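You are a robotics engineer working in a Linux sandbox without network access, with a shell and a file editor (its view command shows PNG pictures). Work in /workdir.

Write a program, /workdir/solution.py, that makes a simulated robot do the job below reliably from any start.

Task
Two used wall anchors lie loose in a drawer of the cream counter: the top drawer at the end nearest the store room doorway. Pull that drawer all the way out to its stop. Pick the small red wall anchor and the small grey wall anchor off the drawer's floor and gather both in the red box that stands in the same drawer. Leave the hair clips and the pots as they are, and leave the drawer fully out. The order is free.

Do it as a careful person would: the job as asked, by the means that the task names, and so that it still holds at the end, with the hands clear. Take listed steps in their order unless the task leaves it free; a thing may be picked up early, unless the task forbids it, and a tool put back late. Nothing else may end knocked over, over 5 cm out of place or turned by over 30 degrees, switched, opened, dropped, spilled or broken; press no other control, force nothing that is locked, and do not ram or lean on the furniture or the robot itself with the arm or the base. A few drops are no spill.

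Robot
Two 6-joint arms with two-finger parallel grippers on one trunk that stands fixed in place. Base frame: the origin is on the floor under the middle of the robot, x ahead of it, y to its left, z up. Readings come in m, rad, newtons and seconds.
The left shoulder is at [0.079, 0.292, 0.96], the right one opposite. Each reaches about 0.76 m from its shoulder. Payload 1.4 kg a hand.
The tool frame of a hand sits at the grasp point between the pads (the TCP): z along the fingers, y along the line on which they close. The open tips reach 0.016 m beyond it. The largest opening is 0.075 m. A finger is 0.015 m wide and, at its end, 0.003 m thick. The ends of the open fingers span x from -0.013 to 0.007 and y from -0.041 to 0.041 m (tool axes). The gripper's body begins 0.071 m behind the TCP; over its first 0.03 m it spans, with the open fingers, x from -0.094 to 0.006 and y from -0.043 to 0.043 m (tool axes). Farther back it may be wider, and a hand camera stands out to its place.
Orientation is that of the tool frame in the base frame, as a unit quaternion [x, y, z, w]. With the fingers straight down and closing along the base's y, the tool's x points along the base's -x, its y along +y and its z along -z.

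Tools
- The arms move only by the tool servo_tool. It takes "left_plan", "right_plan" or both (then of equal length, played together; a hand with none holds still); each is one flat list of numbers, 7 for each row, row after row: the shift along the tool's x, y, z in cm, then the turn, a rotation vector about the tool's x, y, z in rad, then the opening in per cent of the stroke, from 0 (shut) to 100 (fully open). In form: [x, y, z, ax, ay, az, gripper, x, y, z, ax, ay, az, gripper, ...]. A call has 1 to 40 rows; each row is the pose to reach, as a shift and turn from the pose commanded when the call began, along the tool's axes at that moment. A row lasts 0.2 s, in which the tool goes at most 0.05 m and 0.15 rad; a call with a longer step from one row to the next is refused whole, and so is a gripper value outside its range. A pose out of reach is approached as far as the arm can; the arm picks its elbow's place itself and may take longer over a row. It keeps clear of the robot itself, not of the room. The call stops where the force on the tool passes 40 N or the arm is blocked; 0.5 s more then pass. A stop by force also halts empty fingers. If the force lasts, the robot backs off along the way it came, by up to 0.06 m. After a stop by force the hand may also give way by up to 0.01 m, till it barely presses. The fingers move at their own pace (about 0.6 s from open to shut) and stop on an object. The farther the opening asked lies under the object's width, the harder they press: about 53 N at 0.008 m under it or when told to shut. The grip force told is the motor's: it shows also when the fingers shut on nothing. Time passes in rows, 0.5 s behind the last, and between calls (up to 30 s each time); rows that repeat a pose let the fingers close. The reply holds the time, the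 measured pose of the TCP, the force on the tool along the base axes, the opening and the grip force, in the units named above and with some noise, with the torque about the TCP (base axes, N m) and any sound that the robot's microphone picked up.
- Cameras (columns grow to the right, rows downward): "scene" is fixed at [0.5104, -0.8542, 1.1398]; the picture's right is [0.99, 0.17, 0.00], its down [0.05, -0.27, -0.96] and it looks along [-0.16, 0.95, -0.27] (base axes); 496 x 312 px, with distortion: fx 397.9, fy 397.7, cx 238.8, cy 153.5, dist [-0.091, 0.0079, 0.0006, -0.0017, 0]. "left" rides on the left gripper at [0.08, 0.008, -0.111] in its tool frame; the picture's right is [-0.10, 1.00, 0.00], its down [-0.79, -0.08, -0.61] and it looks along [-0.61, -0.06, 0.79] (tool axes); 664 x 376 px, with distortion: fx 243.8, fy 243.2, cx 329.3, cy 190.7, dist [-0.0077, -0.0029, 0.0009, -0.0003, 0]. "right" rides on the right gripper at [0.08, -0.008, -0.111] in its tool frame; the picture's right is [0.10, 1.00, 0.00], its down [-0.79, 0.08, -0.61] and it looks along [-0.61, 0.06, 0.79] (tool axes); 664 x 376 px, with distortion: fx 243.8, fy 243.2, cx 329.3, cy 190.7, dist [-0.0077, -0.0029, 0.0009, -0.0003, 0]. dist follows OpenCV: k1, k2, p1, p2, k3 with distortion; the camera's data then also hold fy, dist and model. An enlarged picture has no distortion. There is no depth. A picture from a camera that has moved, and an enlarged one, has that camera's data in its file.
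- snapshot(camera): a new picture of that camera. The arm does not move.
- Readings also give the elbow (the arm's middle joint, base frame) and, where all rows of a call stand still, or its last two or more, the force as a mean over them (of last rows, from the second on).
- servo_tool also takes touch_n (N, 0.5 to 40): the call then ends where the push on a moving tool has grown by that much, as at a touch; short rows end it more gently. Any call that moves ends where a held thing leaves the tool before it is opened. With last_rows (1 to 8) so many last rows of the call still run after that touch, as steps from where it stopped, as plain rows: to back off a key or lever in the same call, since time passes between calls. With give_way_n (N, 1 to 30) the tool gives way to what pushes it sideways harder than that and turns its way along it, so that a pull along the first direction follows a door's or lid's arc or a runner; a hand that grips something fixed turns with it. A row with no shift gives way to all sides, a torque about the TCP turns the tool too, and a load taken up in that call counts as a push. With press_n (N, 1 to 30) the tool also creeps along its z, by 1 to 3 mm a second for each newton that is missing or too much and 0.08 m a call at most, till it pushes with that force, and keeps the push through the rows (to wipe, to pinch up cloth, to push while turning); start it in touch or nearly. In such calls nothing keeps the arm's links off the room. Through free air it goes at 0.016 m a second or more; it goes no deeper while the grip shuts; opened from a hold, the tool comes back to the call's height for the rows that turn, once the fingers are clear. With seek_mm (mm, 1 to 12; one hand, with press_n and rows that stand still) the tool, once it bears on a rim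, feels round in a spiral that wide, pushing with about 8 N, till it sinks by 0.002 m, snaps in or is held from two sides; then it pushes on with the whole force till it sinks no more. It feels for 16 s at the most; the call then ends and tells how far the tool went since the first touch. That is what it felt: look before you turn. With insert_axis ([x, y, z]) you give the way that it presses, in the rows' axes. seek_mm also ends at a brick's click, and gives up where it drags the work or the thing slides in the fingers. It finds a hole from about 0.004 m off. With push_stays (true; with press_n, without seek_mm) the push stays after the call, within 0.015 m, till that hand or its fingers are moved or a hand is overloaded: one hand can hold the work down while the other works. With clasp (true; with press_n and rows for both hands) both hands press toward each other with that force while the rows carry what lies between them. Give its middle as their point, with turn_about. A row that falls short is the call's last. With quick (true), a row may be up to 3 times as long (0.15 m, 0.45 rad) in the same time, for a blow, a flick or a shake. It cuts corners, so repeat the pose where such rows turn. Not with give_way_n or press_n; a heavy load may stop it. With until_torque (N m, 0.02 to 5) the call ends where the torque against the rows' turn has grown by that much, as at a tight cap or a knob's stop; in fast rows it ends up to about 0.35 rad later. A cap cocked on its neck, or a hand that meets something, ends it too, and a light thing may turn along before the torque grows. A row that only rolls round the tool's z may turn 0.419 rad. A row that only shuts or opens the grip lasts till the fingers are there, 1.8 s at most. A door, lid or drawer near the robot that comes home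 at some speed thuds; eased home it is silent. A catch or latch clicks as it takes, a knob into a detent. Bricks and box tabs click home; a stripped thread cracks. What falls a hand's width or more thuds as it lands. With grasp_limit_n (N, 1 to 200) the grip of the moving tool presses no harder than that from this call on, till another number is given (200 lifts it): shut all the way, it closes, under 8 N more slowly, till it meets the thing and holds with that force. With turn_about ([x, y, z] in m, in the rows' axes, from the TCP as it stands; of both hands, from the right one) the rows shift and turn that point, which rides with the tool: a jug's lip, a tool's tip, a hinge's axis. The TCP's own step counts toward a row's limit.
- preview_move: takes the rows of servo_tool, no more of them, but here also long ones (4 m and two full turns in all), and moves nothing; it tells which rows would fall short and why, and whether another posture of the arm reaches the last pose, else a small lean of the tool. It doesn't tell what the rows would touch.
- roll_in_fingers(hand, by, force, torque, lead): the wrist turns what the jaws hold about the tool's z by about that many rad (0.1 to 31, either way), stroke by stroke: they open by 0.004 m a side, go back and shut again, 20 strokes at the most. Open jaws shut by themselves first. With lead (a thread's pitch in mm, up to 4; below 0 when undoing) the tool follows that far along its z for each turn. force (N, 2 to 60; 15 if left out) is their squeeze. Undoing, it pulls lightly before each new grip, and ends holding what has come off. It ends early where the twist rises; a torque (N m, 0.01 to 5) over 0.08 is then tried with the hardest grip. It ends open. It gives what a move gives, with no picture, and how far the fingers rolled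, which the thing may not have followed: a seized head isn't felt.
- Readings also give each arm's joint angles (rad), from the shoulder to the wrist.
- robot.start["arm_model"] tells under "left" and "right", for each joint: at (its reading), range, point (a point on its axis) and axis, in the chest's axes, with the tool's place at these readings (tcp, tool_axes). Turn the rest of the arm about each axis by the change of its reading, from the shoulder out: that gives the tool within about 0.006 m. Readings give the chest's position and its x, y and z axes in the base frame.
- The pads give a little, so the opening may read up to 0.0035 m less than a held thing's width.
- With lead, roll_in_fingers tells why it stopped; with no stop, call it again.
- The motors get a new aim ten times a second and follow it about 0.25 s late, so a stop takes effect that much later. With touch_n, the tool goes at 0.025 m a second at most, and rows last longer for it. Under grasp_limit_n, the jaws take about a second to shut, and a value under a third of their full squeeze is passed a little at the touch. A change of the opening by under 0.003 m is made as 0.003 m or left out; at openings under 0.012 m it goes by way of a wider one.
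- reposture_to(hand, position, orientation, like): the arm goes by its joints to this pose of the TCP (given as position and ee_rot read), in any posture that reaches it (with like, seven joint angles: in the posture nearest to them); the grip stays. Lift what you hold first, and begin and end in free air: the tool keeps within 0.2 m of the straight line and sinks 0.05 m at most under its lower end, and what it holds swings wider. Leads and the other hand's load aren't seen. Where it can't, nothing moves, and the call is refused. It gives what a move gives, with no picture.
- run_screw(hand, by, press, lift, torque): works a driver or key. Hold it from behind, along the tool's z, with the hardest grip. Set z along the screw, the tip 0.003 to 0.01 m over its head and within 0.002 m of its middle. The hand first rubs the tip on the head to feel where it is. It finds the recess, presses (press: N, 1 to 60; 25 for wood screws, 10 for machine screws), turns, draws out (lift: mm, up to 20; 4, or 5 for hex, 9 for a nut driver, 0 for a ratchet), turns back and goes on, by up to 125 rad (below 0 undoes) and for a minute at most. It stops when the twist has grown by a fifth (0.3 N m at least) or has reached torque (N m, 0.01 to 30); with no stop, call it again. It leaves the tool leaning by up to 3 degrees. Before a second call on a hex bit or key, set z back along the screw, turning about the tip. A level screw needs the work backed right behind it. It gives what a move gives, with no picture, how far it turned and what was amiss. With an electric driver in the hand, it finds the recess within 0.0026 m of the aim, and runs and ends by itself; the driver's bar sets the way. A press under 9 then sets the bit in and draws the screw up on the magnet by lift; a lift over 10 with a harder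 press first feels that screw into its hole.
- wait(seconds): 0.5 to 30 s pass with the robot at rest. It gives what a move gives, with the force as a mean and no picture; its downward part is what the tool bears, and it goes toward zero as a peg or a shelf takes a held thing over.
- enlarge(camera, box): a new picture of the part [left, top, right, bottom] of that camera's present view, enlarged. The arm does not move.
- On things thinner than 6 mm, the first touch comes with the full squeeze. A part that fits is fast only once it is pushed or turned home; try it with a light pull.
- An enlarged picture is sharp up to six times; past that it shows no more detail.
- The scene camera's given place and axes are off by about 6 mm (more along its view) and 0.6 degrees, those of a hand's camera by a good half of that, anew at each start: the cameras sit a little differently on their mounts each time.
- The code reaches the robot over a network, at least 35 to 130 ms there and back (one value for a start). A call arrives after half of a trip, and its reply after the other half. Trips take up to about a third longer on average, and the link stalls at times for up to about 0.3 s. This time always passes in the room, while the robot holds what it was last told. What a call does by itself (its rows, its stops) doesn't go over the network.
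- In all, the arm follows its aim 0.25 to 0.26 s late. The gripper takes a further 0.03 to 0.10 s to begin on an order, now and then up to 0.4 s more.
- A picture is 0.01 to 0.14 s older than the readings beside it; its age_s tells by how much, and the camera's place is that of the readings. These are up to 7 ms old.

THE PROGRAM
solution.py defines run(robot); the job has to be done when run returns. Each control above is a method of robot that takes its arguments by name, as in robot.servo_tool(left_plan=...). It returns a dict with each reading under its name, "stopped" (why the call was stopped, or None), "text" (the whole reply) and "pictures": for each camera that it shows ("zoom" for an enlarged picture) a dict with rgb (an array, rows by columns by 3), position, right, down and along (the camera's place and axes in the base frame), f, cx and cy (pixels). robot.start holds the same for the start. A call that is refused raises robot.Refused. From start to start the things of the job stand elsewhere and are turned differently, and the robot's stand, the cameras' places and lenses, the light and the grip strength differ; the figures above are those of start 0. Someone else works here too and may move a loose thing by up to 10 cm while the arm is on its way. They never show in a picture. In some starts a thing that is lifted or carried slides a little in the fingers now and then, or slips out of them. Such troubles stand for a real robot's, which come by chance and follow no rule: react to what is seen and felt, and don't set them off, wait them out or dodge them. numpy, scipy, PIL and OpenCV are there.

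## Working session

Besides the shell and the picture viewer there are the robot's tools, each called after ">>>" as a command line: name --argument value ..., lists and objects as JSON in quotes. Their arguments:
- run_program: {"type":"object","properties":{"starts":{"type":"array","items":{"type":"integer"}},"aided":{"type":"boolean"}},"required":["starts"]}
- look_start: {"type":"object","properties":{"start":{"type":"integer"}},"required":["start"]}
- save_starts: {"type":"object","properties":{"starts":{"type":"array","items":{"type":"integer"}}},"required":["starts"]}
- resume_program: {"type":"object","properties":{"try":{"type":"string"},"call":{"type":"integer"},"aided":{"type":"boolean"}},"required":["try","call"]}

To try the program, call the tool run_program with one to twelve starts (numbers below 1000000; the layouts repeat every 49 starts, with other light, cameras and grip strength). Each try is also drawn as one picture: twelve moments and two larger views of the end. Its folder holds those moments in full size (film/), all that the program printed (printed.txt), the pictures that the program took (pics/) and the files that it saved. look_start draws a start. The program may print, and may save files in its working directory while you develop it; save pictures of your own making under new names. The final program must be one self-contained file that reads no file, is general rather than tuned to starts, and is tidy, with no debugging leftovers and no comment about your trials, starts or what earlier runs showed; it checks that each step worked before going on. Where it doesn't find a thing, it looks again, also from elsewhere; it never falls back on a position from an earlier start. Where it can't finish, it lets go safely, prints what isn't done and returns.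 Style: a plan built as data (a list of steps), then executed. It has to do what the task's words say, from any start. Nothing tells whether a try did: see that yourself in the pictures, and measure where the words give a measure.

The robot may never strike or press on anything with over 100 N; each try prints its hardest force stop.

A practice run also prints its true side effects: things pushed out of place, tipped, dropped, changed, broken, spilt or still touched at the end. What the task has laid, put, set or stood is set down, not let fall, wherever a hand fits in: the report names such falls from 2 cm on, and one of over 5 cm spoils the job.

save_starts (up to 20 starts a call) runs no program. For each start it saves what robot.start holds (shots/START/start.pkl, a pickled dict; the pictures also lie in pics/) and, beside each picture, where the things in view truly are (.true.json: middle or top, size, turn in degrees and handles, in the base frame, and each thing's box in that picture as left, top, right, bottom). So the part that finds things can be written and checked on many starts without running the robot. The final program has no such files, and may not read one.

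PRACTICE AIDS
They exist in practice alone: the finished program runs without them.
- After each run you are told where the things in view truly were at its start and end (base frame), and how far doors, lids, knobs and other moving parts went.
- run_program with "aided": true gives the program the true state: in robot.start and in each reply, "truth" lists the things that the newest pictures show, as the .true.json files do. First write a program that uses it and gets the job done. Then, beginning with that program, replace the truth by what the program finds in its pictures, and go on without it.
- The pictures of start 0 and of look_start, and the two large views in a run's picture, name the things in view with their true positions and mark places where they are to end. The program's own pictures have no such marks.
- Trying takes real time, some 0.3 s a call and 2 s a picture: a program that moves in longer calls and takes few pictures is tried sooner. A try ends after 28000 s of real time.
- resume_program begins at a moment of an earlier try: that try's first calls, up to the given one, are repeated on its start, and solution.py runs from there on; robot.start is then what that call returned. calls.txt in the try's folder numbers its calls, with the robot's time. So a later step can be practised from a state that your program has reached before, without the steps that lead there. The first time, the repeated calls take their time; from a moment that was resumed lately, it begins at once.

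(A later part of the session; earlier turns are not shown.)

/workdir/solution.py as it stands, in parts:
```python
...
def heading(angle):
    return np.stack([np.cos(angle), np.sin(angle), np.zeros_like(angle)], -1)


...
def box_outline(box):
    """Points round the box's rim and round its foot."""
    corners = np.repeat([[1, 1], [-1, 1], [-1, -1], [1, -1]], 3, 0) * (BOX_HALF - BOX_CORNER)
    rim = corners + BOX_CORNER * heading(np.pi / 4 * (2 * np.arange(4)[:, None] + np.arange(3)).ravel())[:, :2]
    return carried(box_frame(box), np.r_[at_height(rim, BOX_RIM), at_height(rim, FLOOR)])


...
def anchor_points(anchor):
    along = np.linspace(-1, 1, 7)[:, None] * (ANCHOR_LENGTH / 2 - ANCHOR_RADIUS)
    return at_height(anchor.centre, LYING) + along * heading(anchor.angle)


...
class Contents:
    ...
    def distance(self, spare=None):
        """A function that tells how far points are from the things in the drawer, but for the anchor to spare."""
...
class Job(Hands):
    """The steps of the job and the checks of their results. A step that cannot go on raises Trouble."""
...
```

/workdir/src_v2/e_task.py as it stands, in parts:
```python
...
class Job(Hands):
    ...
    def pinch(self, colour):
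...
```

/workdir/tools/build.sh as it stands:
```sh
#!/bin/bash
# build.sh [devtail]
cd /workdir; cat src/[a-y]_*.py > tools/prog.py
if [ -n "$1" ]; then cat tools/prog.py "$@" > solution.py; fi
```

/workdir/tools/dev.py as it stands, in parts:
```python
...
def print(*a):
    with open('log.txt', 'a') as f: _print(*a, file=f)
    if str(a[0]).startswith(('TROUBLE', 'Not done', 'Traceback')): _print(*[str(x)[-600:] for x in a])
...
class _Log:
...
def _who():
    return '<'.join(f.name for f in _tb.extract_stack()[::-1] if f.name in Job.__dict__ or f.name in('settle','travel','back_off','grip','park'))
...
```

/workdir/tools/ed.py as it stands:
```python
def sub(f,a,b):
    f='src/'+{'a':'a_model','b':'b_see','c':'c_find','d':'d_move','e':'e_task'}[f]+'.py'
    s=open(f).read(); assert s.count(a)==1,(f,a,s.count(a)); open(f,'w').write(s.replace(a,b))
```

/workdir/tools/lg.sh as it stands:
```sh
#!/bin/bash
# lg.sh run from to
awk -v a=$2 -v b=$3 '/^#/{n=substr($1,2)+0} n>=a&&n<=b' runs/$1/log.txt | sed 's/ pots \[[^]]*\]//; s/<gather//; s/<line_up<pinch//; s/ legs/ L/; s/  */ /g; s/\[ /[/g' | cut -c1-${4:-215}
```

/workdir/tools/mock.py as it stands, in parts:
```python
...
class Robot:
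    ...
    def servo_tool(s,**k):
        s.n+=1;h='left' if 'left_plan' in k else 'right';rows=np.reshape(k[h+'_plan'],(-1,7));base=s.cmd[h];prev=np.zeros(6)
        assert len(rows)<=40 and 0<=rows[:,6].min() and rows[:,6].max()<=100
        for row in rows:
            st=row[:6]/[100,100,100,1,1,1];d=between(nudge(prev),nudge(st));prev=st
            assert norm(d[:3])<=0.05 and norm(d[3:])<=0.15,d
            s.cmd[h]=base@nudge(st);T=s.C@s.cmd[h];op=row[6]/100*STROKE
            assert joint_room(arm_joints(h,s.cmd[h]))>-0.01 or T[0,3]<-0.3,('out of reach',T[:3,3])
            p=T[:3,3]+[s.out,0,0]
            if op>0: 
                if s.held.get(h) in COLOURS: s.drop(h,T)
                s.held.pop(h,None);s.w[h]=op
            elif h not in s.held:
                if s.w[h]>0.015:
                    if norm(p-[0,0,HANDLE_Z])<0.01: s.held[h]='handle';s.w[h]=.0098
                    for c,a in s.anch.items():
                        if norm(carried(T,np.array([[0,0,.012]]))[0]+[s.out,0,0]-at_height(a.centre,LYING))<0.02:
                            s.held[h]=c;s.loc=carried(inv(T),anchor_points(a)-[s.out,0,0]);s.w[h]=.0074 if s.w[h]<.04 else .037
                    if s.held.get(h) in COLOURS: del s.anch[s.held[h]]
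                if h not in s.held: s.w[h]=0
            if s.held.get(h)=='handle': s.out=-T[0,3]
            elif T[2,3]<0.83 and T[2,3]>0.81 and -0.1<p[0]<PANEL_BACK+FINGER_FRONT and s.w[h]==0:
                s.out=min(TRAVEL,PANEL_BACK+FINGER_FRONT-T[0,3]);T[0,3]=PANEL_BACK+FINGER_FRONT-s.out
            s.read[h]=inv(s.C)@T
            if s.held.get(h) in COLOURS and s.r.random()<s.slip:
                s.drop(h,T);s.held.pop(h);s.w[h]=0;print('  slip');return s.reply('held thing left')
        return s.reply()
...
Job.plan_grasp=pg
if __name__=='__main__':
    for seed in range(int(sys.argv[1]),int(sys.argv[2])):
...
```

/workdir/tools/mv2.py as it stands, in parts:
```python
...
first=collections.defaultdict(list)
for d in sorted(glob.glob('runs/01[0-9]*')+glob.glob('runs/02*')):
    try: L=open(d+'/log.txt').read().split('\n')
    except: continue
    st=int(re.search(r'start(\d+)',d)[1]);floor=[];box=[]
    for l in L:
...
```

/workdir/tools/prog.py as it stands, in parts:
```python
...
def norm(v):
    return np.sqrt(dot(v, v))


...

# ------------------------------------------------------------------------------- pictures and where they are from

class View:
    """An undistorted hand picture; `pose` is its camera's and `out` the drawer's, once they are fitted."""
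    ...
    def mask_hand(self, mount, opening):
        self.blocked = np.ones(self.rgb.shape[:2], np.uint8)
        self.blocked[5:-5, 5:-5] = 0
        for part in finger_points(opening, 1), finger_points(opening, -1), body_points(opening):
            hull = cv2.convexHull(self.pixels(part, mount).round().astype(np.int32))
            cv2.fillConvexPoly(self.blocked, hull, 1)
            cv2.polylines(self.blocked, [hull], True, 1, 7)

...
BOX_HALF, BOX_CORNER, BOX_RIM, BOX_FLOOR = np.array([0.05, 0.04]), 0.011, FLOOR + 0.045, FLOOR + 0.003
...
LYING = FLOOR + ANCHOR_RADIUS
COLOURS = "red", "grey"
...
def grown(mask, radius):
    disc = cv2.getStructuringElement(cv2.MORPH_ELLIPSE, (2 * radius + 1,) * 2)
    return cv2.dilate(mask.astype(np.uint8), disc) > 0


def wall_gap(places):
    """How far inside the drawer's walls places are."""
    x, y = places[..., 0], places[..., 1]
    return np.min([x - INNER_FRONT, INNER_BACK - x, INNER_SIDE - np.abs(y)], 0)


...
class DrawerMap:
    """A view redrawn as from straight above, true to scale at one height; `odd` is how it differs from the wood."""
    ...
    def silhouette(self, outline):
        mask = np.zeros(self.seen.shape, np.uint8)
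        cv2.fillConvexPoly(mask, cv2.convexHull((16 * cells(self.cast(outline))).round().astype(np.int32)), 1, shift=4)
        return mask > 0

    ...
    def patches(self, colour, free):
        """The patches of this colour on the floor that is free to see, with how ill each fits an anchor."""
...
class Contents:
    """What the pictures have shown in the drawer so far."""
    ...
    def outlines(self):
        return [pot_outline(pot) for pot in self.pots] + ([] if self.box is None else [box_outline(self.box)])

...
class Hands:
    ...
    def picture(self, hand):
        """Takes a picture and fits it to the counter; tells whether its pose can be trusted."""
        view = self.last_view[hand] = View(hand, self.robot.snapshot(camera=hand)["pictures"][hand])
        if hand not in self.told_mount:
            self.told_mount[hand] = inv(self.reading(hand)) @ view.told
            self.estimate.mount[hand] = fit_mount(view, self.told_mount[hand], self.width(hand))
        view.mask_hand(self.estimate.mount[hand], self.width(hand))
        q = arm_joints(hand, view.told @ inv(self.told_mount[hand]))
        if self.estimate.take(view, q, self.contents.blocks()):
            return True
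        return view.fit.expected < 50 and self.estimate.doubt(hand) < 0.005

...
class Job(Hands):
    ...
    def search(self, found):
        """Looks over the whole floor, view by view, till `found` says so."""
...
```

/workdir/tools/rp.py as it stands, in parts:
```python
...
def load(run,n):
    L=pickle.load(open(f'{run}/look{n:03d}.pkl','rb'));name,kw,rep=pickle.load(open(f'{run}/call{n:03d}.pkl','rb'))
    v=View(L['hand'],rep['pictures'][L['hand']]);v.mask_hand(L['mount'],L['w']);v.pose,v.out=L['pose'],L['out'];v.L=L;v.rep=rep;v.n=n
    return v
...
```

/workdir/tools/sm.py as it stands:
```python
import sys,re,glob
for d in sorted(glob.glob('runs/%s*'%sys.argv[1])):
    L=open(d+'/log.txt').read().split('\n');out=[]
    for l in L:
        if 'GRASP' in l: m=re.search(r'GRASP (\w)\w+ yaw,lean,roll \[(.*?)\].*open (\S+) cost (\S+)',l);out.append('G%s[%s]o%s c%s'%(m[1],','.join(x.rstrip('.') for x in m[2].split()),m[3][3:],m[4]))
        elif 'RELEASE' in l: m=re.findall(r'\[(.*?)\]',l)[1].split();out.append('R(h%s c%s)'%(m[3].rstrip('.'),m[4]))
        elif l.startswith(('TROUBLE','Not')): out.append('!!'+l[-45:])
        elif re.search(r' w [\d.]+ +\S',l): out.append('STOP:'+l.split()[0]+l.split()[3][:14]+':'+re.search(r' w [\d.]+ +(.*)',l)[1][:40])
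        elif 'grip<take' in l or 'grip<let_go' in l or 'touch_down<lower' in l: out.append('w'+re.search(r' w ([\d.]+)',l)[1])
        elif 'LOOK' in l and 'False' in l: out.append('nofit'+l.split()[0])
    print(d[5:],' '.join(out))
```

View /workdir/view/a.png

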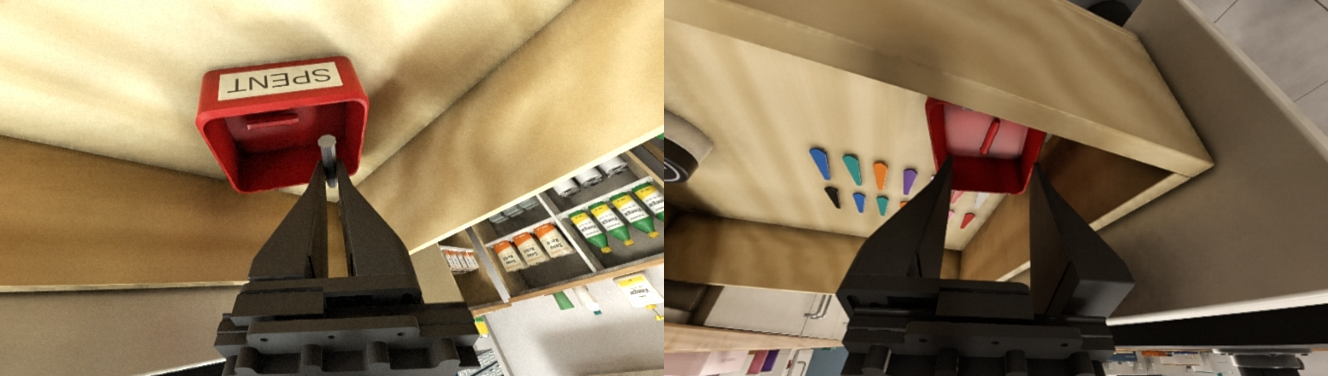

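```bash
cd /workdir; export OMP_NUM_THREADS=1; cat > tools/t30.py <<'E'
# patch statistics on logged poses, with the logged box and pots
import sys;sys.path.insert(0,'tools')
from prog import *
import pickle,re,glob,os
def views(d):
    for l in open(d+'/log.txt'):
        if ' LOOK ' not in l or ' True ' not in l: continue
        n=int(l.split()[0][1:]);k=pickle.load(open(f'{d}/look{n:03d}.pkl','rb'))
        if k['out']<0.15 or k['pose'][2,3]<BOX_RIM+0.02: continue
        name,kw,rep=pickle.load(open(f'{d}/call{n:03d}.pkl','rb'))
        if name!='snapshot': continue
        v=View(k['hand'],rep['pictures'][k['hand']]);v.pose,v.out=k['pose'],k['out'];v.mask_hand(k['mount'],k['w'])
        m=re.search(r'box\((-?\d+) (-?\d+) y(\d+)',l);box=None if not m else np.array([int(m[1])/1e3,int(m[2])/1e3,np.radians(int(m[3]))])
        pots=list(np.array(re.search(r'pots \[(.*?)\]',l)[1].split(),float).reshape(-1,2)/1e3)
        yield n,v,box,pots,l
def truth(d):
    st=int(re.search(r'start(\d+)',d)[1])%49;S=[]
    for e in glob.glob('runs/01[4-9]*')+glob.glob('runs/02*'):
        if int(re.search(r'start(\d+)',e)[1])%49==st and os.path.exists(e+'/log.txt'):
            for l in open(e+'/log.txt'):
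                S+=[(int(x)/1e3,int(y)/1e3) for x,y,z in re.findall(r'w\((-?\d+) (-?\d+) (\d+) y',l) if int(z)<=701]
                if 'grip<take' in l: S.append(tuple(np.array(re.search(r'at \[(.*?)\]',l)[1].split(),float)[:2]/1e3))
    return np.array(sorted(set(S)))
if __name__=='__main__':
    out=[];D=sorted(glob.glob('runs/01[4-9]*')+glob.glob('runs/02*'))[int(sys.argv[1])::2]
    for d in D:
        T=truth(d)
        for n,v,box,pots,l in views(d):
            c=Contents();c.box,c.pots=box,pots
            f=DrawerMap(v,LYING);f.debug=[]
            tall=grown(~grown(~f.red,11),12)
            for o in c.outlines(): tall|=grown(f.silhouette(o),2)
            free=f.seen&~tall
            for col in COLOURS: f.patches(col,free)
            for g in f.debug:
                if g[4]<1.5 and wall_gap(g[1])>-0.002 and g[1][0]<f.out+0.08: out.append((d[5:],n,bool(norm(T-g[1]).min()<0.014),g))
    pickle.dump(out,open('view/patches%s.pkl'%sys.argv[1],'wb'))
E
(time python tools/t30.py 0) 2>&1 | tail -4 & python tools/t30.py 1; wait
cat > tools/t31.py <<'E'
import pickle,numpy as np
np.set_printoptions(precision=2,suppress=True,linewidth=200)
P=pickle.load(open('view/patches0.pkl','rb'))+pickle.load(open('view/patches1.pkl','rb'))
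for col in 'red','grey':
    T=[g for _,_,t,g in P if t and g[0]==col and g[4]<1];print(col,len(T))
    q=[0,1,5,50,95,99,100]
    for nm,f in (('len',lambda g:g[2]*1e3),('wid',lambda g:g[3]*1e3),('light',lambda g:g[5][0]),('warm',lambda g:g[5][1]),('ruddy',lambda g:g[5][2]),('slant',lambda g:np.hypot(*g[6])),('slant0',lambda g:g[6][0])): print('  ',nm,np.percentile([f(g) for g in T],q))
    for d,n,t,g in P:
        if not t and g[0]==col and g[4]<1.1: print('  FALSE',d,n,(g[1]*1e3).round(),'L%.0f W%.0f mis%.2f'%(g[2]*1e3,g[3]*1e3,g[4]),g[5],'sl',g[6],'tap%.2f fill%.2f'%(g[7],g[8]),g[9],g[10],g[11])
E
python tools/t31.py
```

```text
real	1m46.420s
user	1m36.863s
sys	0m7.305s
red 223
   len [37.04 37.13 37.71 40.32 44.29 46.68 47.58]
   wid [ 7.12  7.42  7.58  8.17  9.95 13.65 17.11]
   light [-1.28 -1.16 -1.09 -0.75 -0.5  -0.44 -0.13]
   warm [0.39 0.44 0.51 0.81 0.98 1.02 1.08]
   ruddy [0.47 0.52 0.57 0.84 1.01 1.12 1.13]
   slant [0.16 0.22 0.37 0.65 1.18 1.9  2.02]
   slant0 [0.   0.03 0.1  0.57 1.11 1.46 1.61]
  FALSE 014_start7 62 [89. 71.] L49 W11 mis1.09 [-0.53  0.61  0.67] sl [2.17 0.35] tap0.38 fill0.86 [1. 1.] [1. 1.] [1. 1.]
grey 299
   len [32.43 33.24 34.95 38.27 43.07 44.39 46.06]
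   wid [ 5.13  5.39  6.12  7.56 11.2  12.74 15.76]
   light [-0.54 -0.44 -0.34 -0.18  0.03  0.1   0.11]
   warm [-0.42 -0.39 -0.34 -0.24 -0.18 -0.16 -0.15]
   ruddy [-0.13 -0.11 -0.1  -0.06 -0.04 -0.03 -0.03]
   slant [0.13 0.22 0.36 0.87 1.45 1.91 2.  ]
   slant0 [0.01 0.03 0.16 0.58 1.23 1.71 1.97]
  FALSE 015_start7 69 [106.  55.] L34 W9 mis0.99 [ 0.13 -0.12 -0.03] sl [1.99 0.33] tap0.42 fill0.80 [1. 1.] [1. 1.] [0.71 0.  ]
  FALSE 016_start1003 27 [393.  16.] L41 W7 mis0.90 [ 0.08 -0.15 -0.03] sl [0.96 0.43] tap0.20 fill0.79 [0.83 1.  ] [1. 1.] [0. 1.]
  FALSE 016_start1006 18 [196. 106.] L33 W8 mis1.09 [ 0.18 -0.12 -0.04] sl [0.31 0.62] tap0.10 fill0.79 [1. 1.] [1. 1.] [1. 0.]
  FALSE 016_start1008 27 [ 441. -153.] L42 W6 mis0.75 [-0.43 -0.31 -0.07] sl [1.62 0.32] tap0.10 fill0.78 [1. 1.] [1. 1.] [1. 0.]
  FALSE 018_start1030 27 [ 440. -153.] L48 W6 mis1.00 [-0.5  -0.26 -0.08] sl [1.61 0.33] tap0.03 fill0.70 [1. 1.] [1. 1.] [1. 0.]
  FALSE 018_start1032 18 [198. 113.] L35 W7 mis1.07 [ 0.17 -0.12 -0.05] sl [0.37 0.59] tap0.01 fill0.66 [1. 1.] [1. 1.] [1. 0.]
  FALSE 014_start14 45 [220. -18.] L47 W8 mis1.07 [ 0.17 -0.15 -0.08] sl [1.38 0.2 ] tap0.37 fill0.83 [1. 1.] [1. 1.] [1. 0.]
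  FALSE 014_start14 60 [179.  67.] L45 W12 mis0.93 [ 0.09 -0.18 -0.04] sl [1.28 0.09] tap0.29 fill0.87 [1. 1.] [1.   0.58] [1. 1.]
  FALSE 017_start1019 25 [193.  97.] L32 W8 mis1.00 [ 0.11 -0.14 -0.1 ] sl [0.34 0.64] tap0.04 fill0.90 [1. 1.] [1. 1.] [1.   0.71]
  FALSE 017_start1025 32 [122.  79.] L40 W9 mis1.07 [ 0.17 -0.21 -0.03] sl [1.19 0.12] tap0.18 fill0.85 [1. 1.] [1.   0.75] [1. 1.]
  FALSE 018_start1029 67 [179.  14.] L33 W9 mis0.94 [ 0.1  -0.13 -0.07] sl [0.45 0.4 ] tap0.32 fill0.67 [1. 1.] [1. 1.] [1. 0.]
  FALSE 018_start1033 33 [196. 105.] L35 W8 mis1.06 [ 0.16 -0.12 -0.06] sl [0.36 0.69] tap0.12 fill0.83 [1. 1.] [1. 1.] [1. 0.]
```

```bash
cd /workdir; python - <<'E'
import pickle,numpy as np
np.set_printoptions(precision=2,suppress=True,linewidth=200)
P=pickle.load(open('view/patches0.pkl','rb'))+pickle.load(open('view/patches1.pkl','rb'))
T=[(round(float(g[5][0]+g[5][1]),2),d,n) for d,n,t,g in P if t and g[0]=='grey' and g[4]<1.2]
T.sort();print(T[:4]);print(T[-22:])
F=[(round(float(g[5][0]+g[5][1]),2),round(float(g[4]),2)) for d,n,t,g in P if not t and g[0]=='grey'];print(sorted(F))
# near misses of true anchors: which term
import collections
for col in 'red','grey':
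  M=[(d,n,g) for d,n,t,g in P if t and g[0]==col and g[4]>=1];print(col,len(M))
E
```

```text
[(-0.79, '017_start1021', 59), (-0.77, '018_start1029', 61), (-0.68, '014_start21', 66), (-0.68, '016_start1005', 56)]
[(-0.23, '017_start1017', 62), (-0.23, '017_start1018', 28), (-0.23, '018_start1030', 37), (-0.23, '018_start1030', 39), (-0.23, '018_start1049', 72), (-0.22, '014_start14', 31), (-0.22, '016_start1008', 61), (-0.22, '017_start1018', 32), (-0.22, '018_start1030', 18), (-0.22, '018_start1033', 65), (-0.22, '018_start1033', 77), (-0.22, '018_start1049', 62), (-0.2, '018_start1030', 27), (-0.2, '018_start1033', 81), (-0.2, '018_start1049', 31), (-0.19, '018_start1030', 33), (-0.19, '018_start1049', 45), (-0.18, '018_start1049', 52), (-0.15, '018_start1030', 29), (-0.13, '018_start1033', 68), (-0.13, '018_start1033', 84), (-0.11, '016_start1012', 16)]
[(-1.41, 1.4), (-1.38, 1.39), (-1.37, 1.31), (-1.05, 1.39), (-0.78, 1.2), (-0.76, 1.0), (-0.74, 0.75), (-0.66, 1.19), (-0.63, 1.42), (-0.41, 1.21), (-0.22, 1.37), (-0.14, 1.39), (-0.11, 1.39), (-0.09, 0.93), (-0.09, 1.25), (-0.09, 1.3), (-0.08, 1.44), (-0.07, 0.9), (-0.06, 1.41), (-0.05, 1.14), (-0.04, 0.94), (-0.04, 1.0), (-0.04, 1.07), (-0.04, 1.34), (-0.04, 1.38), (-0.04, 1.47), (-0.02, 1.12), (-0.02, 1.42), (-0.01, 1.23), (-0.01, 1.42), (-0.01, 1.46), (-0.01, 1.49), (-0.0, 1.24), (0.01, 0.99), (0.01, 1.36), (0.02, 1.07), (0.02, 1.12), (0.02, 1.17), (0.02, 1.43), (0.03, 1.13), (0.03, 1.16), (0.03, 1.41), (0.03, 1.46), (0.04, 1.06), (0.04, 1.17), (0.04, 1.2), (0.05, 1.07), (0.05, 1.16), (0.06, 1.09), (0.06, 1.15), (0.07, 1.11), (0.08, 1.2), (0.08, 1.33), (0.09, 1.14), (0.09, 1.15), (0.09, 1.18), (0.09, 1.3), (0.1, 1.16), (0.1, 1.19), (0.1, 1.22), (0.1, 1.22), (0.1, 1.26), (0.1, 1.35), (0.11, 1.19), (0.11, 1.2), (0.11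, 1.22), (0.11, 1.22), (0.11, 1.25), (0.11, 1.26), (0.11, 1.37), (0.12, 1.21), (0.12, 1.22), (0.12, 1.22), (0.12, 1.24), (0.12, 1.25), (0.13, 1.23), (0.13, 1.24), (0.13, 1.25), (0.13, 1.27), (0.13, 1.28), (0.13, 1.28), (0.13, 1.29), (0.13, 1.3), (0.14, 1.24), (0.14, 1.25), (0.15, 1.27), (0.15, 1.29), (0.15, 1.31), (0.15, 1.33), (0.16, 1.31), (0.16, 1.33), (0.17, 1.3), (0.17, 1.35), (0.17, 1.38), (0.18, 1.31), (0.18, 1.32), (0.18, 1.34), (0.19, 1.38), (0.19, 1.49), (0.2, 1.39), (0.21, 1.38), (0.21, 1.4), (0.22, 1.38), (0.22, 1.41), (0.23, 1.4), (0.23, 1.41), (0.23, 1.41), (0.23, 1.41), (0.23, 1.42), (0.23, 1.43), (0.24, 1.42), (0.25, 1.45), (0.25, 1.47), (0.26, 1.47)]
red 5
grey 38
```

```bash
cd /workdir; export OMP_NUM_THREADS=1; cp -r src src_v4; python - <<'E'
import sys;sys.path.insert(0,'tools')
from ed import sub
sub('c','abs(tone[0] + 0.42) / 0.55 if','abs(tone[0] + tone[1] + 0.54) / 0.45 if')
E
sed -i 's/if s.w\[h\]>0.015:/if s.w[h]>0.012:/' tools/mock.py
cat > tools/dev2.py <<'E'


# ======== trouble injection (tests the recovery)
_rng = None
_plain = _Log.__getattr__
def _getattr(s, name):
    f = _plain(s, name)
    if name != 'servo_tool': return f
    def g(**kw):
        key = 'left_plan' if 'left_plan' in kw else 'right_plan'
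        rows = np.reshape(kw[key], (-1, 7)).copy()
        if '<carry_to_box' in '<' + _who() and rows[0, 6] == 0 and _left['slip'] > 0 and _rng.random() < 0.4:
            _left['slip'] -= 1
            k = _rng.integers(3, len(rows)); rows = np.r_[rows[:k], [rows[k - 1]] * 4]; rows[k - 1:, 6] = 70 if _job.grasp.pinch.width > 0.02 else 25
            f(**{key: rows.ravel().tolist()}); rep = dict(f(**{key: [0] * 7 * 6}))
            print('TROUBLE injected slip at row', k); rep['stopped'] = 'the held thing left the tool'; return rep
        return f(**kw)
    return g
_Log.__getattr__ = _getattr
_left = dict(slip=2, anchor=1, box=1)
def _shift():
    return _rng.uniform(0.02, 0.1) * heading(_rng.uniform(0, 6.28))[:2]
_ci = Job.close_in
def _close_in(j, colour):
    if _left['anchor'] and _rng.random() < 0.4:
        _left['anchor'] -= 1; a = j.contents.anchors[colour]
        for _ in range(50):
            b = a._replace(centre=a.centre + _shift())
            if wall_gap(b.centre) > 0.03 and b.centre[0] < 0.35 and j.contents.distance(spare=a)(anchor_points(b)).min() > 0.01: break
        j.contents.anchors[colour] = b; print('TROUBLE injected anchor move', (b.centre - a.centre) * 1000)
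    return _ci(j, colour)
Job.close_in = _close_in
_cb = Job.carry_to_box
def _carry(j):
    if _left['box'] and _rng.random() < 0.4:
        _left['box'] -= 1; a = j.contents.box
        for _ in range(50):
            b = a + np.r_[_shift(), 0]
            if wall_gap(box_outline(b)).min() > 0.003 and b[0] < 0.3: break
        j.contents.box = b; print('TROUBLE injected box move', (b - a)[:2] * 1000)
    return _cb(j)
Job.carry_to_box = _carry
_init = Job.__init__
def _new(j, robot):
    global _rng, _job
    _rng, _job = np.random.default_rng(int(robot.start['pictures']['left']['rgb'].sum())), j
    _init(j, robot)
Job.__init__ = _new
E
tools/build.sh tools/dev.py tools/dev2.py; python -c "import ast;ast.parse(open('solution.py').read())"; cat tools/t27.py | head -30
```

```text
from mock import *
def setup(stand,box,a):
    R=Robot(0);R.stand=np.array(stand);R.C=inv(pose((*R.stand[:2],0)));R.out=TRAVEL;R.box=np.array([box[0],box[1],np.radians(box[2])])
    R.clutter[:,:270]=False
    R.anch={'grey':Anchor(np.array(a[:2]),np.radians(a[2]),3)}
    j=Job(R);j.look('left');j.look('right');j.parked={'left'};return j
if __name__=='__main__':
  for a in (.332,-.202,18),(.330,-.204,15):
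    j=setup([.595,.05,0],(.24,-.146,104),a);an=j.contents.anchors['grey'];things,blocks=j.contents.distance(spare=an),j.blocks(False)
    for pinch,hand in product(PINCHES,SIDE):
        poses,cost,sink=j.pinch_poses(an,pinch);ways=np.stack([shifted(poses,u*UP) for u in (0,.025,HOVER)],1)
        ok=np.flatnonzero(np.isfinite(cost+j.strain(hand,ways).max(1)))
        if not len(ok): print(pinch.opening,hand,'none');continue
        G=np.concatenate([j.clearance(hand,j.estimate.joints(hand,ways[b,0])[0],pinch.opening,blocks,things) for b in np.array_split(ok,1+len(ok)//300)])
        k=ok[G.argmax()];q=j.estimate.joints(hand,ways[k,0])[0];c,r=arm_balls(hand,q,pinch.opening);T=arm_chain(hand,q)[0];P=carried(j.estimate.arm_frame(hand),c)
        g=np.minimum(things(P+[.39,0,0]),block_distance(P,blocks))-r-.025*norm(c-T[:3,3]);i=g.argmin()
        print(pinch.opening,hand,len(ok),'best gap %.1f'%(G.max()*1000),j.tries[k]*[1,1,1,1000],'cost %.1f'%cost[k],carried(inv(T),c)[i]*1000,(P[i]+[.39,0,0])*1000)
```

>>> run_program --starts '[2009,2011,2015,2018,2021,2027,2034,2040]' --aided true

```text
start 2009: the program ran to its end; ended at 527 s after 154 calls; force stops 0; side effects: none; picture: runs/019_start2009/film.png
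truly, at the start (base frame, m): grooming counter far right top drawer middle [0.809, 0.05, 0.729], slid to 0.0 (shut 0.0, open 0.39); hair brush middle [0.71, 0.262, 0.895], turned -88.0 degrees; electric toothbrush middle [0.79, -0.05, 0.988], turned -90.0 degrees
truly, at the end (base frame, m): grooming counter far right top drawer middle [0.419, 0.05, 0.729], slid to 0.39 (shut 0.0, open 0.39); wall anchor middle [0.365, -0.025, 0.703], turned 126.0 degrees; spent battery box middle [0.37, -0.034, 0.719], turned 126.0 degrees; wall anchor middle [0.371, -0.052, 0.703], turned 129.0 degrees
truly, parts that move: grooming counter far right top drawer slides from 0 (shut) to 390 (open) mm: 0 at the start, 0 to 390 on the way, 390 at the end; grooming counter far right second drawer slides from 0 (shut) to 390 (open) mm: 0 at the start, 0 to 0 on the way, 0 at the end; pink toothbrush button slides from 0 (shut) to 3 (open) mm: -0 at the start, -0 to -0 on the way, -0 at the end; blue toothbrush button slides from 0 (shut) to 3 (open) mm: -0 at the start, -0 to -0 on the way, -0 at the end
TROUBLE injected box move [-9.9 45.1]
TROUBLE put the grey anchor in the box - the red box is not where it was seen
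TROUBLE injected anchor move [36.3 19.9]
TROUBLE injected slip at row 6
TROUBLE put the grey anchor in the box - the right hand was stopped: the held thing left the tool
TROUBLE injected slip at row 6
TROUBLE put the grey anchor in the box - the anchor has slipped out of the fingers

start 2011: the program ran to its end; ended at 273 s after 78 calls; force stops 0; side effects: none; picture: runs/019_start2011/film.png
truly, at the start (base frame, m): grooming counter far right top drawer middle [0.759, 0.0, 0.729], slid to 0.0 (shut 0.0, open 0.39); hair brush middle [0.66, 0.212, 0.895], turned -88.0 degrees; electric toothbrush middle [0.74, -0.1, 0.988], turned -90.0 degrees
truly, at the end (base frame, m): grooming counter far right top drawer middle [0.37, 0.0, 0.729], slid to 0.3894 (shut 0.0, open 0.39); wall anchor middle [0.279, -0.157, 0.703], turned 17.0 degrees; spent battery box middle [0.282, -0.143, 0.719], turned -37.0 degrees
truly, parts that move: grooming counter far right top drawer slides from 0 (shut) to 390 (open) mm: 0 at the start, 0 to 390 on the way, 389.4 at the end; grooming counter far right second drawer slides from 0 (shut) to 390 (open) mm: 0 at the start, 0 to 0 on the way, 0 at the end; pink toothbrush button slides from 0 (shut) to 3 (open) mm: -0 at the start, -0 to -0 on the way, -0 at the end
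TROUBLE injected slip at row 10
TROUBLE put the red anchor in the box - the left hand was stopped: the held thing left the tool

start 2015: the program ran to its end; ended at 341 s after 97 calls; force stops 0; side effects: none; picture: runs/019_start2015/film.png
truly, at the start (base frame, m): grooming counter far right top drawer middle [0.809, 0.05, 0.729], slid to 0.0 (shut 0.0, open 0.39)
truly, at the end (base frame, m): grooming counter far right top drawer middle [0.419, 0.05, 0.729], slid to 0.39 (shut 0.0, open 0.39); wall anchor middle [0.355, -0.055, 0.703], turned 113.0 degrees; spent battery box middle [0.332, -0.063, 0.719], turned -58.0 degrees; wall anchor middle [0.319, -0.067, 0.703], turned -71.0 degrees; hair clip middle [0.295, 0.174, 0.699], turned -90.0 degrees; hair clip middle [0.326, 0.176, 0.699], turned -91.0 degrees; hair clip middle [0.355, 0.176, 0.699], turned -91.0 degrees; hair clip middle [0.385, 0.175, 0.699], turned -90.0 degrees
truly, parts that move: grooming counter far right top drawer slides from 0 (shut) to 390 (open) mm: 0 at the start, 0 to 390 on the way, 390 at the end; grooming counter far right second drawer slides from 0 (shut) to 390 (open) mm: 0 at the start, 0 to 0 on the way, 0 at the end; pink toothbrush button slides from 0 (shut) to 3 (open) mm: -0 at the start, -0 to -0 on the way, -0 at the end; blue toothbrush button slides from 0 (shut) to 3 (open) mm: -0 at the start, -0 to -0 on the way, -0 at the end
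TROUBLE injected anchor move [-41. -30.]
TROUBLE put the red anchor in the box - the fingers missed the anchor
TROUBLE injected slip at row 8
TROUBLE put the red anchor in the box - the left hand was stopped: the held thing left the tool
TROUBLE injected box move [43.1 62.4]
TROUBLE injected slip at row 3

start 2018: the program ran to its end; ended at 396 s after 120 calls; force stops 0; side effects: none; picture: runs/019_start2018/film.png
truly, at the start (base frame, m): grooming counter far right top drawer middle [0.809, 0.05, 0.729], slid to 0.0 (shut 0.0, open 0.39); hair brush middle [0.71, 0.262, 0.895], turned -88.0 degrees; electric toothbrush middle [0.79, -0.05, 0.988], turned -90.0 degrees
truly, at the end (base frame, m): grooming counter far right top drawer middle [0.42, 0.05, 0.729], slid to 0.3896 (shut 0.0, open 0.39); wall anchor middle [0.338, -0.093, 0.703], turned -65.0 degrees; spent battery box middle [0.337, -0.098, 0.719], turned 42.0 degrees; wall anchor middle [0.323, -0.126, 0.703], turned 109.0 degrees
truly, parts that move: grooming counter far right top drawer slides from 0 (shut) to 390 (open) mm: 0 at the start, 0 to 390 on the way, 389.6 at the end; grooming counter far right second drawer slides from 0 (shut) to 390 (open) mm: 0 at the start, 0 to 0 on the way, 0 at the end; pink toothbrush button slides from 0 (shut) to 3 (open) mm: -0 at the start, -0 to -0 on the way, -0 at the end; blue toothbrush button slides from 0 (shut) to 3 (open) mm: -0 at the start, -0 to -0 on the way, -0 at the end
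TROUBLE injected slip at row 7
TROUBLE put the grey anchor in the box - the anchor has slipped out of the fingers
TROUBLE injected slip at row 11
TROUBLE put the grey anchor in the box - the anchor has slipped out of the fingers
TROUBLE injected box move [-6.2 33.1]

start 2021: the program ran to its end; ended at 447 s after 129 calls; force stops 0; side effects: none; picture: runs/019_start2021/film.png
truly, at the start (base frame, m): grooming counter far right top drawer middle [0.859, 0.1, 0.729], slid to 0.0 (shut 0.0, open 0.39)
truly, at the end (base frame, m): grooming counter far right top drawer middle [0.47, 0.1, 0.729], slid to 0.389 (shut 0.0, open 0.39); wall anchor middle [0.409, -0.004, 0.703], turned 86.0 degrees; spent battery box middle [0.412, 0.007, 0.719], turned 88.0 degrees; wall anchor middle [0.439, -0.01, 0.703], turned -91.0 degrees; hair clip middle [0.346, 0.193, 0.699], turned -90.0 degrees; hair clip middle [0.377, 0.195, 0.699], turned -91.0 degrees; hair clip middle [0.406, 0.195, 0.699], turned -91.0 degrees
truly, parts that move: grooming counter far right top drawer slides from 0 (shut) to 390 (open) mm: 0 at the start, 0 to 390 on the way, 389 at the end; grooming counter far right second drawer slides from 0 (shut) to 390 (open) mm: 0 at the start, 0 to 0 on the way, 0 at the end; pink toothbrush button slides from 0 (shut) to 3 (open) mm: -0 at the start, -0 to -0 on the way, -0 at the end; blue toothbrush button slides from 0 (shut) to 3 (open) mm: -0 at the start, -0 to -0 on the way, -0 at the end
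TROUBLE injected anchor move [-13.4 -71.7]
TROUBLE injected slip at row 7
TROUBLE put the red anchor in the box - the left hand was stopped: the held thing left the tool
TROUBLE injected box move [ 27.3 -56.9]
TROUBLE injected slip at row 12
TROUBLE put the red anchor in the box - the left hand was stopped: the held thing left the tool

start 2027: the program ran to its end; ended at 442 s after 136 calls; force stops 0; side effects: none; picture: runs/019_start2027/film.png
truly, at the start (base frame, m): grooming counter far right top drawer middle [0.809, 0.0, 0.729], slid to 0.0 (shut 0.0, open 0.39)
truly, at the end (base frame, m): grooming counter far right top drawer middle [0.421, 0.0, 0.729], slid to 0.3884 (shut 0.0, open 0.39); wall anchor middle [0.418, -0.167, 0.703], turned -17.0 degrees; spent battery box middle [0.435, -0.152, 0.719], turned -15.0 degrees; wall anchor middle [0.418, -0.157, 0.703], turned -15.0 degrees
truly, parts that move: grooming counter far right top drawer slides from 0 (shut) to 390 (open) mm: 0 at the start, 0 to 390 on the way, 388.4 at the end; grooming counter far right second drawer slides from 0 (shut) to 390 (open) mm: 0 at the start, 0 to 0 on the way, 0 at the end; pink toothbrush button slides from 0 (shut) to 3 (open) mm: -0 at the start, -0 to -0 on the way, -0 at the end
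TROUBLE injected box move [-39.2   0.2]
TROUBLE injected slip at row 8
TROUBLE put the red anchor in the box - the anchor has slipped out of the fingers
TROUBLE injected slip at row 6
TROUBLE put the red anchor in the box - the anchor has slipped out of the fingers
TROUBLE injected anchor move [-41.8 -15.6]

start 2034: the program ran to its end; ended at 388 s after 119 calls; force stops 0; side effects: none; picture: runs/019_start2034/film.png
truly, at the start (base frame, m): grooming counter far right top drawer middle [0.759, 0.0, 0.729], slid to 0.0 (shut 0.0, open 0.39); hair brush middle [0.66, 0.212, 0.895], turned -88.0 degrees
truly, at the end (base frame, m): grooming counter far right top drawer middle [0.371, 0.0, 0.729], slid to 0.3882 (shut 0.0, open 0.39); wall anchor middle [0.334, -0.081, 0.703], turned 135.0 degrees; spent battery box middle [0.343, -0.089, 0.719], turned -44.0 degrees; wall anchor middle [0.368, -0.099, 0.703], turned 53.0 degrees; hair clip middle [0.302, 0.163, 0.699], turned -90.0 degrees; hair clip middle [0.333, 0.165, 0.699], turned -91.0 degrees; hair clip middle [0.362, 0.165, 0.699], turned -91.0 degrees
truly, parts that move: grooming counter far right top drawer slides from 0 (shut) to 390 (open) mm: 0 at the start, 0 to 390 on the way, 388.2 at the end; grooming counter far right second drawer slides from 0 (shut) to 390 (open) mm: 0 at the start, 0 to 0 on the way, 0 at the end
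TROUBLE injected slip at row 11
TROUBLE put the red anchor in the box - the anchor has slipped out of the fingers
TROUBLE injected slip at row 5
TROUBLE put the red anchor in the box - the anchor has slipped out of the fingers
TROUBLE injected anchor move [-79.1 -31.6]
TROUBLE injected box move [ 14.2 -19.9]

start 2040: the program ran to its end; ended at 449 s after 121 calls; force stops 0; side effects: none; picture: runs/019_start2040/film.png
truly, at the start (base frame, m): grooming counter far right top drawer middle [0.809, 0.05, 0.729], slid to 0.0 (shut 0.0, open 0.39); hair brush middle [0.71, 0.262, 0.895], turned -88.0 degrees
truly, at the end (base frame, m): grooming counter far right top drawer middle [0.42, 0.05, 0.729], slid to 0.3894 (shut 0.0, open 0.39); wall anchor middle [0.401, -0.089, 0.703], turned 164.0 degrees; spent battery box middle [0.412, -0.092, 0.719], turned 166.0 degrees; wall anchor middle [0.383, -0.095, 0.709], turned -101.0 degrees
truly, parts that move: grooming counter far right top drawer slides from 0 (shut) to 390 (open) mm: 0 at the start, 0 to 390 on the way, 389.4 at the end; grooming counter far right second drawer slides from 0 (shut) to 390 (open) mm: 0 at the start, 0 to 0 on the way, 0 at the end; pink toothbrush button slides from 0 (shut) to 3 (open) mm: -0 at the start, -0 to -0 on the way, -0 at the end; blue toothbrush button slides from 0 (shut) to 3 (open) mm: -0 at the start, -0 to -0 on the way, -0 at the end
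TROUBLE injected box move [30.2 28.3]
TROUBLE injected anchor move [-16.2  86.3]
TROUBLE injected slip at row 6
TROUBLE put the grey anchor in the box - the anchor has slipped out of the fingers
```

```bash
cd /workdir; f(){ tools/lg.sh $1 $2 $3 260 | grep -v "settle<\|travel<\|back_off<" | sed 's/ step \[[^]]*\] \[[^]]*\]//; s/ lag .* w / w /; s/ chi[0-9]*//; s/ out [0-9.]*//g' | cut -c1-170; }; f 019_start2015 24 100; echo; f 019_start2011 38 50; python tools/sm.py 019_start2040
```

```text
#24 t79 l draw_to_stop L1 at [-53.5 1.5 817.8] w 0.0 
#25 t81 l draw_to_stop L1 at [-52.5 1.1 818.2] w 0.0 
#27 LOOK l True 301/323 box(123 -111 y122) red(219 -74 y123 n2) grey(258 -171 y27 n2) TRUE w(221 -75 700 y122) s(127 -113 719 y122) w(258 -171 700 y28) 4.4s
TROUBLE injected anchor move [-41. -30.]
 GRASP left yaw,lean,roll [-95. 0. 0.] off 1.4999999999999996 open 0.064 cost 3.12 z 712.0 8.1s
#29 LOOK l True 174/189 box(126 -114 y122) red(178 -104 y123 n2) grey(259 -170 y28 n3) TRUE w(221 -75 700 y122) s(127 -113 719 y122) w(258 -171 700 y28) 4.2s
#31 LOOK l True 144/157 box(125 -115 y123) red(178 -104 y123 n2) grey(259 -170 y28 n3) TRUE w(221 -75 700 y122) s(127 -113 719 y122) w(258 -171 700 y28) 3.1s
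#35 LOOK l True 69/70 box(123 -115 y122) red(178 -104 y123 n2) grey(259 -170 y28 n3) TRUE w(221 -75 700 y122) s(127 -113 719 y122) w(258 -171 700 y28) 3.2s
#36 t124 l touch_down<take L1 at [179.5 -104.5 711.6] w 63.8 
#37 t126 l grip<take L1 at [177.6 -102.5 711. ] w 43.7 
#38 t130 l grip<take L1 at [177.4 -101.9 711.1] w 0.0 
#39 t132 l grip<take L1 at [187.5 -117.7 713.6] w 63.7 
TROUBLE put the red anchor in the box - the fingers missed the anchor
#42 LOOK l True 274/297 box(126 -113 y123) red(221 -75 y122 n1) grey(259 -170 y28 n4) TRUE w(221 -75 700 y122) s(127 -113 719 y122) w(258 -171 700 y28) 4.2s
#44 LOOK l True 193/225 box(125 -111 y125) red(220 -74 y122 n2) grey(258 -172 y29 n5) TRUE w(221 -75 700 y122) s(127 -113 719 y122) w(258 -171 700 y28) 4.2s
 GRASP left yaw,lean,roll [180. 10. 0.] off 0.0 open 0.028 cost 0.17 z 713.0 1.9s
#46 LOOK l True 204/217 box(126 -110 y126) red(220 -73 y122 n3) grey(258 -172 y29 n5) TRUE w(221 -75 700 y122) s(127 -113 719 y122) w(258 -171 700 y28) 4.0s
#48 LOOK l True 94/127 box(126 -109 y124) red(220 -72 y122 n4) grey(258 -172 y29 n5) TRUE w(221 -75 700 y122) s(127 -113 719 y122) w(258 -171 700 y28) 3.4s
#53 LOOK l True 35/50 box(126 -110 y122) red(220 -73 y122 n5) grey(258 -172 y29 n5) TRUE w(221 -75 700 y122) s(127 -113 719 y122) w(258 -171 700 y28) 3.5s
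#54 t182 l touch_down<take L1 at [217.7 -69.4 713.6] w 28.0 
#55 t184 l grip<take L1 at [217.9 -70.1 713.4] w 16.0 
#56 t187 l grip<take L1 at [218.4 -70.9 713.7] w 7.7 
 RELEASE [0. 0.] [-75. 10. 0. 2. 0.8] z 718.7 1.3s
#57 t191 l carry_to_box L1 at [216.1 -68. 770. ] w 7.7 
TROUBLE injected slip at row 8
TROUBLE put the red anchor in the box - the left hand was stopped: the held thing left the tool
#60 t199 l grip<let_go<recover L1 at [139.4 -99.6 776.6] w 17.9 
#63 LOOK l True 254/274 box(126 -111 y120) grey(257 -172 y29 n6) TRUE w(150 -105 703 y113) s(127 -113 719 y122) w(258 -171 700 y28) 3.3s
#65 LOOK l True 192/216 box(126 -111 y120) grey(257 -172 y29 n6) TRUE w(258 -171 700 y28) 2.8s
#68 LOOK r True 226/254 box(127 -115 y122) grey(259 -170 y28 n7) TRUE w(150 -105 703 y113) s(127 -113 719 y122) w(258 -171 700 y28) 4.3s
#70 LOOK r True 199/232 box(126 -112 y123) grey(257 -171 y26 n8) TRUE w(150 -105 703 y113) s(127 -113 719 y122) w(258 -171 700 y28) 3.9s
 GRASP right yaw,lean,roll [180. 0. -8.] off 0.0 open 0.028 cost 0.65 z 714.2 1.8s
#72 LOOK r True 154/161 box(127 -116 y122) grey(258 -171 y29 n9) TRUE w(150 -105 703 y113) s(127 -113 719 y122) w(258 -171 700 y28) 3.7s
#74 LOOK r True 116/118 box(127 -115 y122) grey(259 -170 y29 n10) TRUE w(150 -105 703 y113) s(127 -113 719 y122) w(258 -171 700 y28) 4.0s
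#78 LOOK r True 103/112 box(127 -115 y122) grey(259 -170 y29 n10) TRUE w(150 -105 703 y113) s(127 -113 719 y122) w(258 -171 700 y28) 3.1s
#79 t270 r touch_down<take L1 at [258.6 -168.4 715.1] w 28.0 
#80 t272 r grip<take L1 at [260.7 -167. 714.4] w 15.0 
#81 t274 r grip<take L1 at [261.5 -167. 714.2] w 7.4 
TROUBLE injected box move [43.1 62.4]
 RELEASE [12. 9.] [-60. 10. -10. 2. 1.] z 721.8 1.0s
TROUBLE injected slip at row 3
#83 t279 r carry_to_box L1 at [257.7 -171.2 715.8] w 7.4 the held thing left the tool 
#85 LOOK r True 111/128 box(129 -111 y123) TRUE w(150 -105 703 y113) s(127 -113 719 y122) w(164 -51 773 y122) 3.6s
 RELEASE [0. 9.] [105. 10. 10. 2. 1.4] z 721.8 1.9s
#88 LOOK r True 101/130 box(127 -115 y125) TRUE w(150 -105 703 y113) s(127 -113 719 y122) w(119 -114 765 y108) 3.5s
#91 t314 r touch_down<lower L1 at [121.6 -117.3 721.2] w 7.4 
#92 t316 r grip<let_go L1 at [121.3 -117.5 720.4] w 17.4 
#94 LOOK r True 106/143 box(128 -116 y124) TRUE w(150 -105 703 y113) s(127 -113 719 y122) w(114 -117 703 y109) 3.5s
#96 LOOK r True 284/313 box(126 -115 y123) TRUE w(150 -105 703 y113) s(127 -113 719 y122) w(114 -117 703 y109) 4.8s

#38 t126 l touch_down<take L1 at [279. -108.5 713.5] w 28.1 
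#39 t128 l grip<take L1 at [279.1 -108.9 713.5] w 15.2 
#40 t130 l grip<take L1 at [281.2 -111.6 713.5] w 7.6 
 RELEASE [-12. 0.] [-135. 30. 0. 2. 0.9] z 720.4 1.5s
#41 t135 l carry_to_box L1 at [278.1 -107.1 771.9] w 7.6 
TROUBLE injected slip at row 10
TROUBLE put the red anchor in the box - the left hand was stopped: the held thing left the tool
#44 t143 l grip<let_go<recover L1 at [164.6 -143. 774.4] w 17.9 
#47 LOOK l True 278/291 box(125 -143 y144) grey(277 -176 y149 n4) TRUE w(123 -157 703 y17) s(127 -143 719 y143) w(276 -177 700 y149) 4.2s
#49 LOOK l True 222/229 box(126 -142 y143) grey(277 -176 y149 n4) TRUE w(123 -157 703 y17) s(127 -143 719 y143) 3.9s
019_start2040 Gl[180,10,0]o28 c0.17 w15.0 w7.6 !!TROUBLE injected box move [30.2 28.3] R(h2 c0.6) R(h2 c0.4) w7.6 w17.7 !!TROUBLE injected anchor move [-16.2  86.3] Gl[180,15,0]o28 c0.17 Gr[180,20,0]o28 c0.53 w14.3 w7.6 R(h2 c1.3) !!TROUBLE injected slip at row 6 STOP:#72carry_to_box<g:the held thing left the tool  !!x - the anchor has slipped out of the fingers w18.1 Gr[180,15,0]o28 c0.88 w14.3 w7.6 R(h2 c1.4) w7.6 w17.5
```

```bash
cd /workdir; grep -n '.\{121,\}' src/*.py | grep -v '# DEV' | cut -c1-190; grep -n '# DEV' src/*.py | cut -c1-90; sed -n '/^def fit_mount/,/return mount/p' src/b_see.py
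```

```text
src/a_model.py:261:        edges += [(kind, (near - out, side * y, z), (far, side * y, z)) for side in (1, -1) for kind, near, far, y, z in (
src/b_see.py:155:            best = np.array([tries[merit(tries).argmax()] for tries in best[:, None] + jitter * (np.arange(60) > 0)[:, None]])
src/d_move.py:118:        radii = np.r_[radii, np.full(len(self.load[hand]), ANCHOR_RADIUS)] + 0.025 * norm(centres - tool[..., None, :3, 3])
src/d_move.py:144:        for (out, up, out_gaps), (into, down, in_gaps) in sorted(product(leaving, arriving), key=lambda p: p[0][1] + p[1][1]):
src/d_move.py:173:        return miss[2] < height + 0.015 and norm(miss[:2]) < beside and norm(between(goal, self.tool(hand))[3:]) < turned
src/e_task.py:49:        for hand, side, first, last, far in product(SIDE, (1, -1), (45, 35, 55), (20, 30), (0.33, 0.3, 0.27, 0.24, 0.21)):
src/e_task.py:52:            poses = frame(at_height(np.c_[-outs, 0 * outs], HANDLE_Z), hand_axes(side * np.c_[0 * lean - 90, 0 * lean, lean]))
src/e_task.py:55:                plans.append((far + min(room.min(), 0.25) / 2 - abs(first - 45) / 500 - last / 2000, hand, poses, q, outs))
src/e_task.py:101:            plans[hand] = self.cheapest(hand, way, cost, lambda q: self.clearance(hand, q, 0, self.blocks()), 0.012, 0.004)
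src/e_task.py:144:        tries = grid([0.1, 0.17, 0.24, 0.31], np.linspace(-0.18, 0.18, 7), [0.92, 0.97], np.arange(-75, 76, 25), [0, 12, 25])
src/e_task.py:182:        turn, skew, lean, roll, off = grid(pinch.turns, pinch.skews, np.arange(-20, 46, 5), pinch.rolls, pinch.offsets).T
src/e_task.py:248:            if seen is None or norm(seen.centre - anchor.centre) > 0.007 or abs(np.sin(seen.angle - anchor.angle)) > 0.2:
src/e_task.py:331:                                         lambda q: self.clearance(hand, q, opening, blocks, things), 0.012, 0.001, limit)
src/e_task.py:339:        """Lifts the anchor just over the box's rim and follows the box if that has moved; gives the pose to let go in."""
src/e_task.py:417:    Step("put the grey anchor in the box", lambda job: job.gather("grey"), lambda job: job.is_gathered("grey"), 5, False),
src/c_find.py:136:        self.debug3 = box, lead, merit(box), (self.silhouette(box_outlin
src/c_find.py:161:            self.debug2.append((merit[best], (white - black)[best], neut
src/c_find.py:202:            self.debug.append((colour, centre, length, width, misfit, to
src/c_find.py:232:        view.floor, floor.debug, floor.debug2 = floor, [], []  # DEV
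src/c_find.py:235:            tops.debug2 = floor.debug2  # DEV
src/c_find.py:241:        floor.free = free  # DEV
src/e_task.py:196:        self.tries = np.c_[turn + skew, lean, roll, off]  # DEV
src/e_task.py:215:                self.note = self.tries[k]  # DEV
src/e_task.py:333:                self.note = self.note if k is None else np.r_[tries[k], 
src/e_task.py:434:            print("TROUBLE", step.name, "-", reason)  # DEV
def fit_mount(view, mount, opening):
    """Where the camera truly sits on the hand, from the outline of the open fingers."""
    z = np.arange(0.011, -0.03, -0.002)
    inner = np.c_[np.interp(z, [-0.03, 0, 0.011], [-0.0365, -0.0156, -0.0065]), np.full_like(z, opening / 2), z]
    outer = np.c_[np.full_like(z, FINGER_FRONT), opening / 2 + np.interp(z, FINGER_Z, FINGER_THICK), z]
    points, normals = [], []
    for side, (edge, outward) in product((1, -1), ((inner, -1), (outer, 1))):
        points.append(edge * [1, side, 1])
        normal = unit(np.gradient(view.pixels(points[-1], mount), axis=0))[:, ::-1] * [1, -1]
        normals.append(normal * np.sign(normal[:, :1]) * side * outward)
    points, normals = np.concatenate(points), np.concatenate(normals)
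    shade = cv2.GaussianBlur(np.sqrt(view.rgb.max(2).astype(np.float32)), (0, 0), 1.2)
    slope = np.dstack(np.gradient(shade)[::-1])
    for span, count in (0.011, 23), (0.001, 9):
        tries = shifted(mount, grid(*[np.linspace(-span, span, count)] * 3))
        mount = tries[np.tanh(dot(sample(slope, view.pixels(points, tries)), normals) / 2).sum(1).argmax()]
    return mount
```

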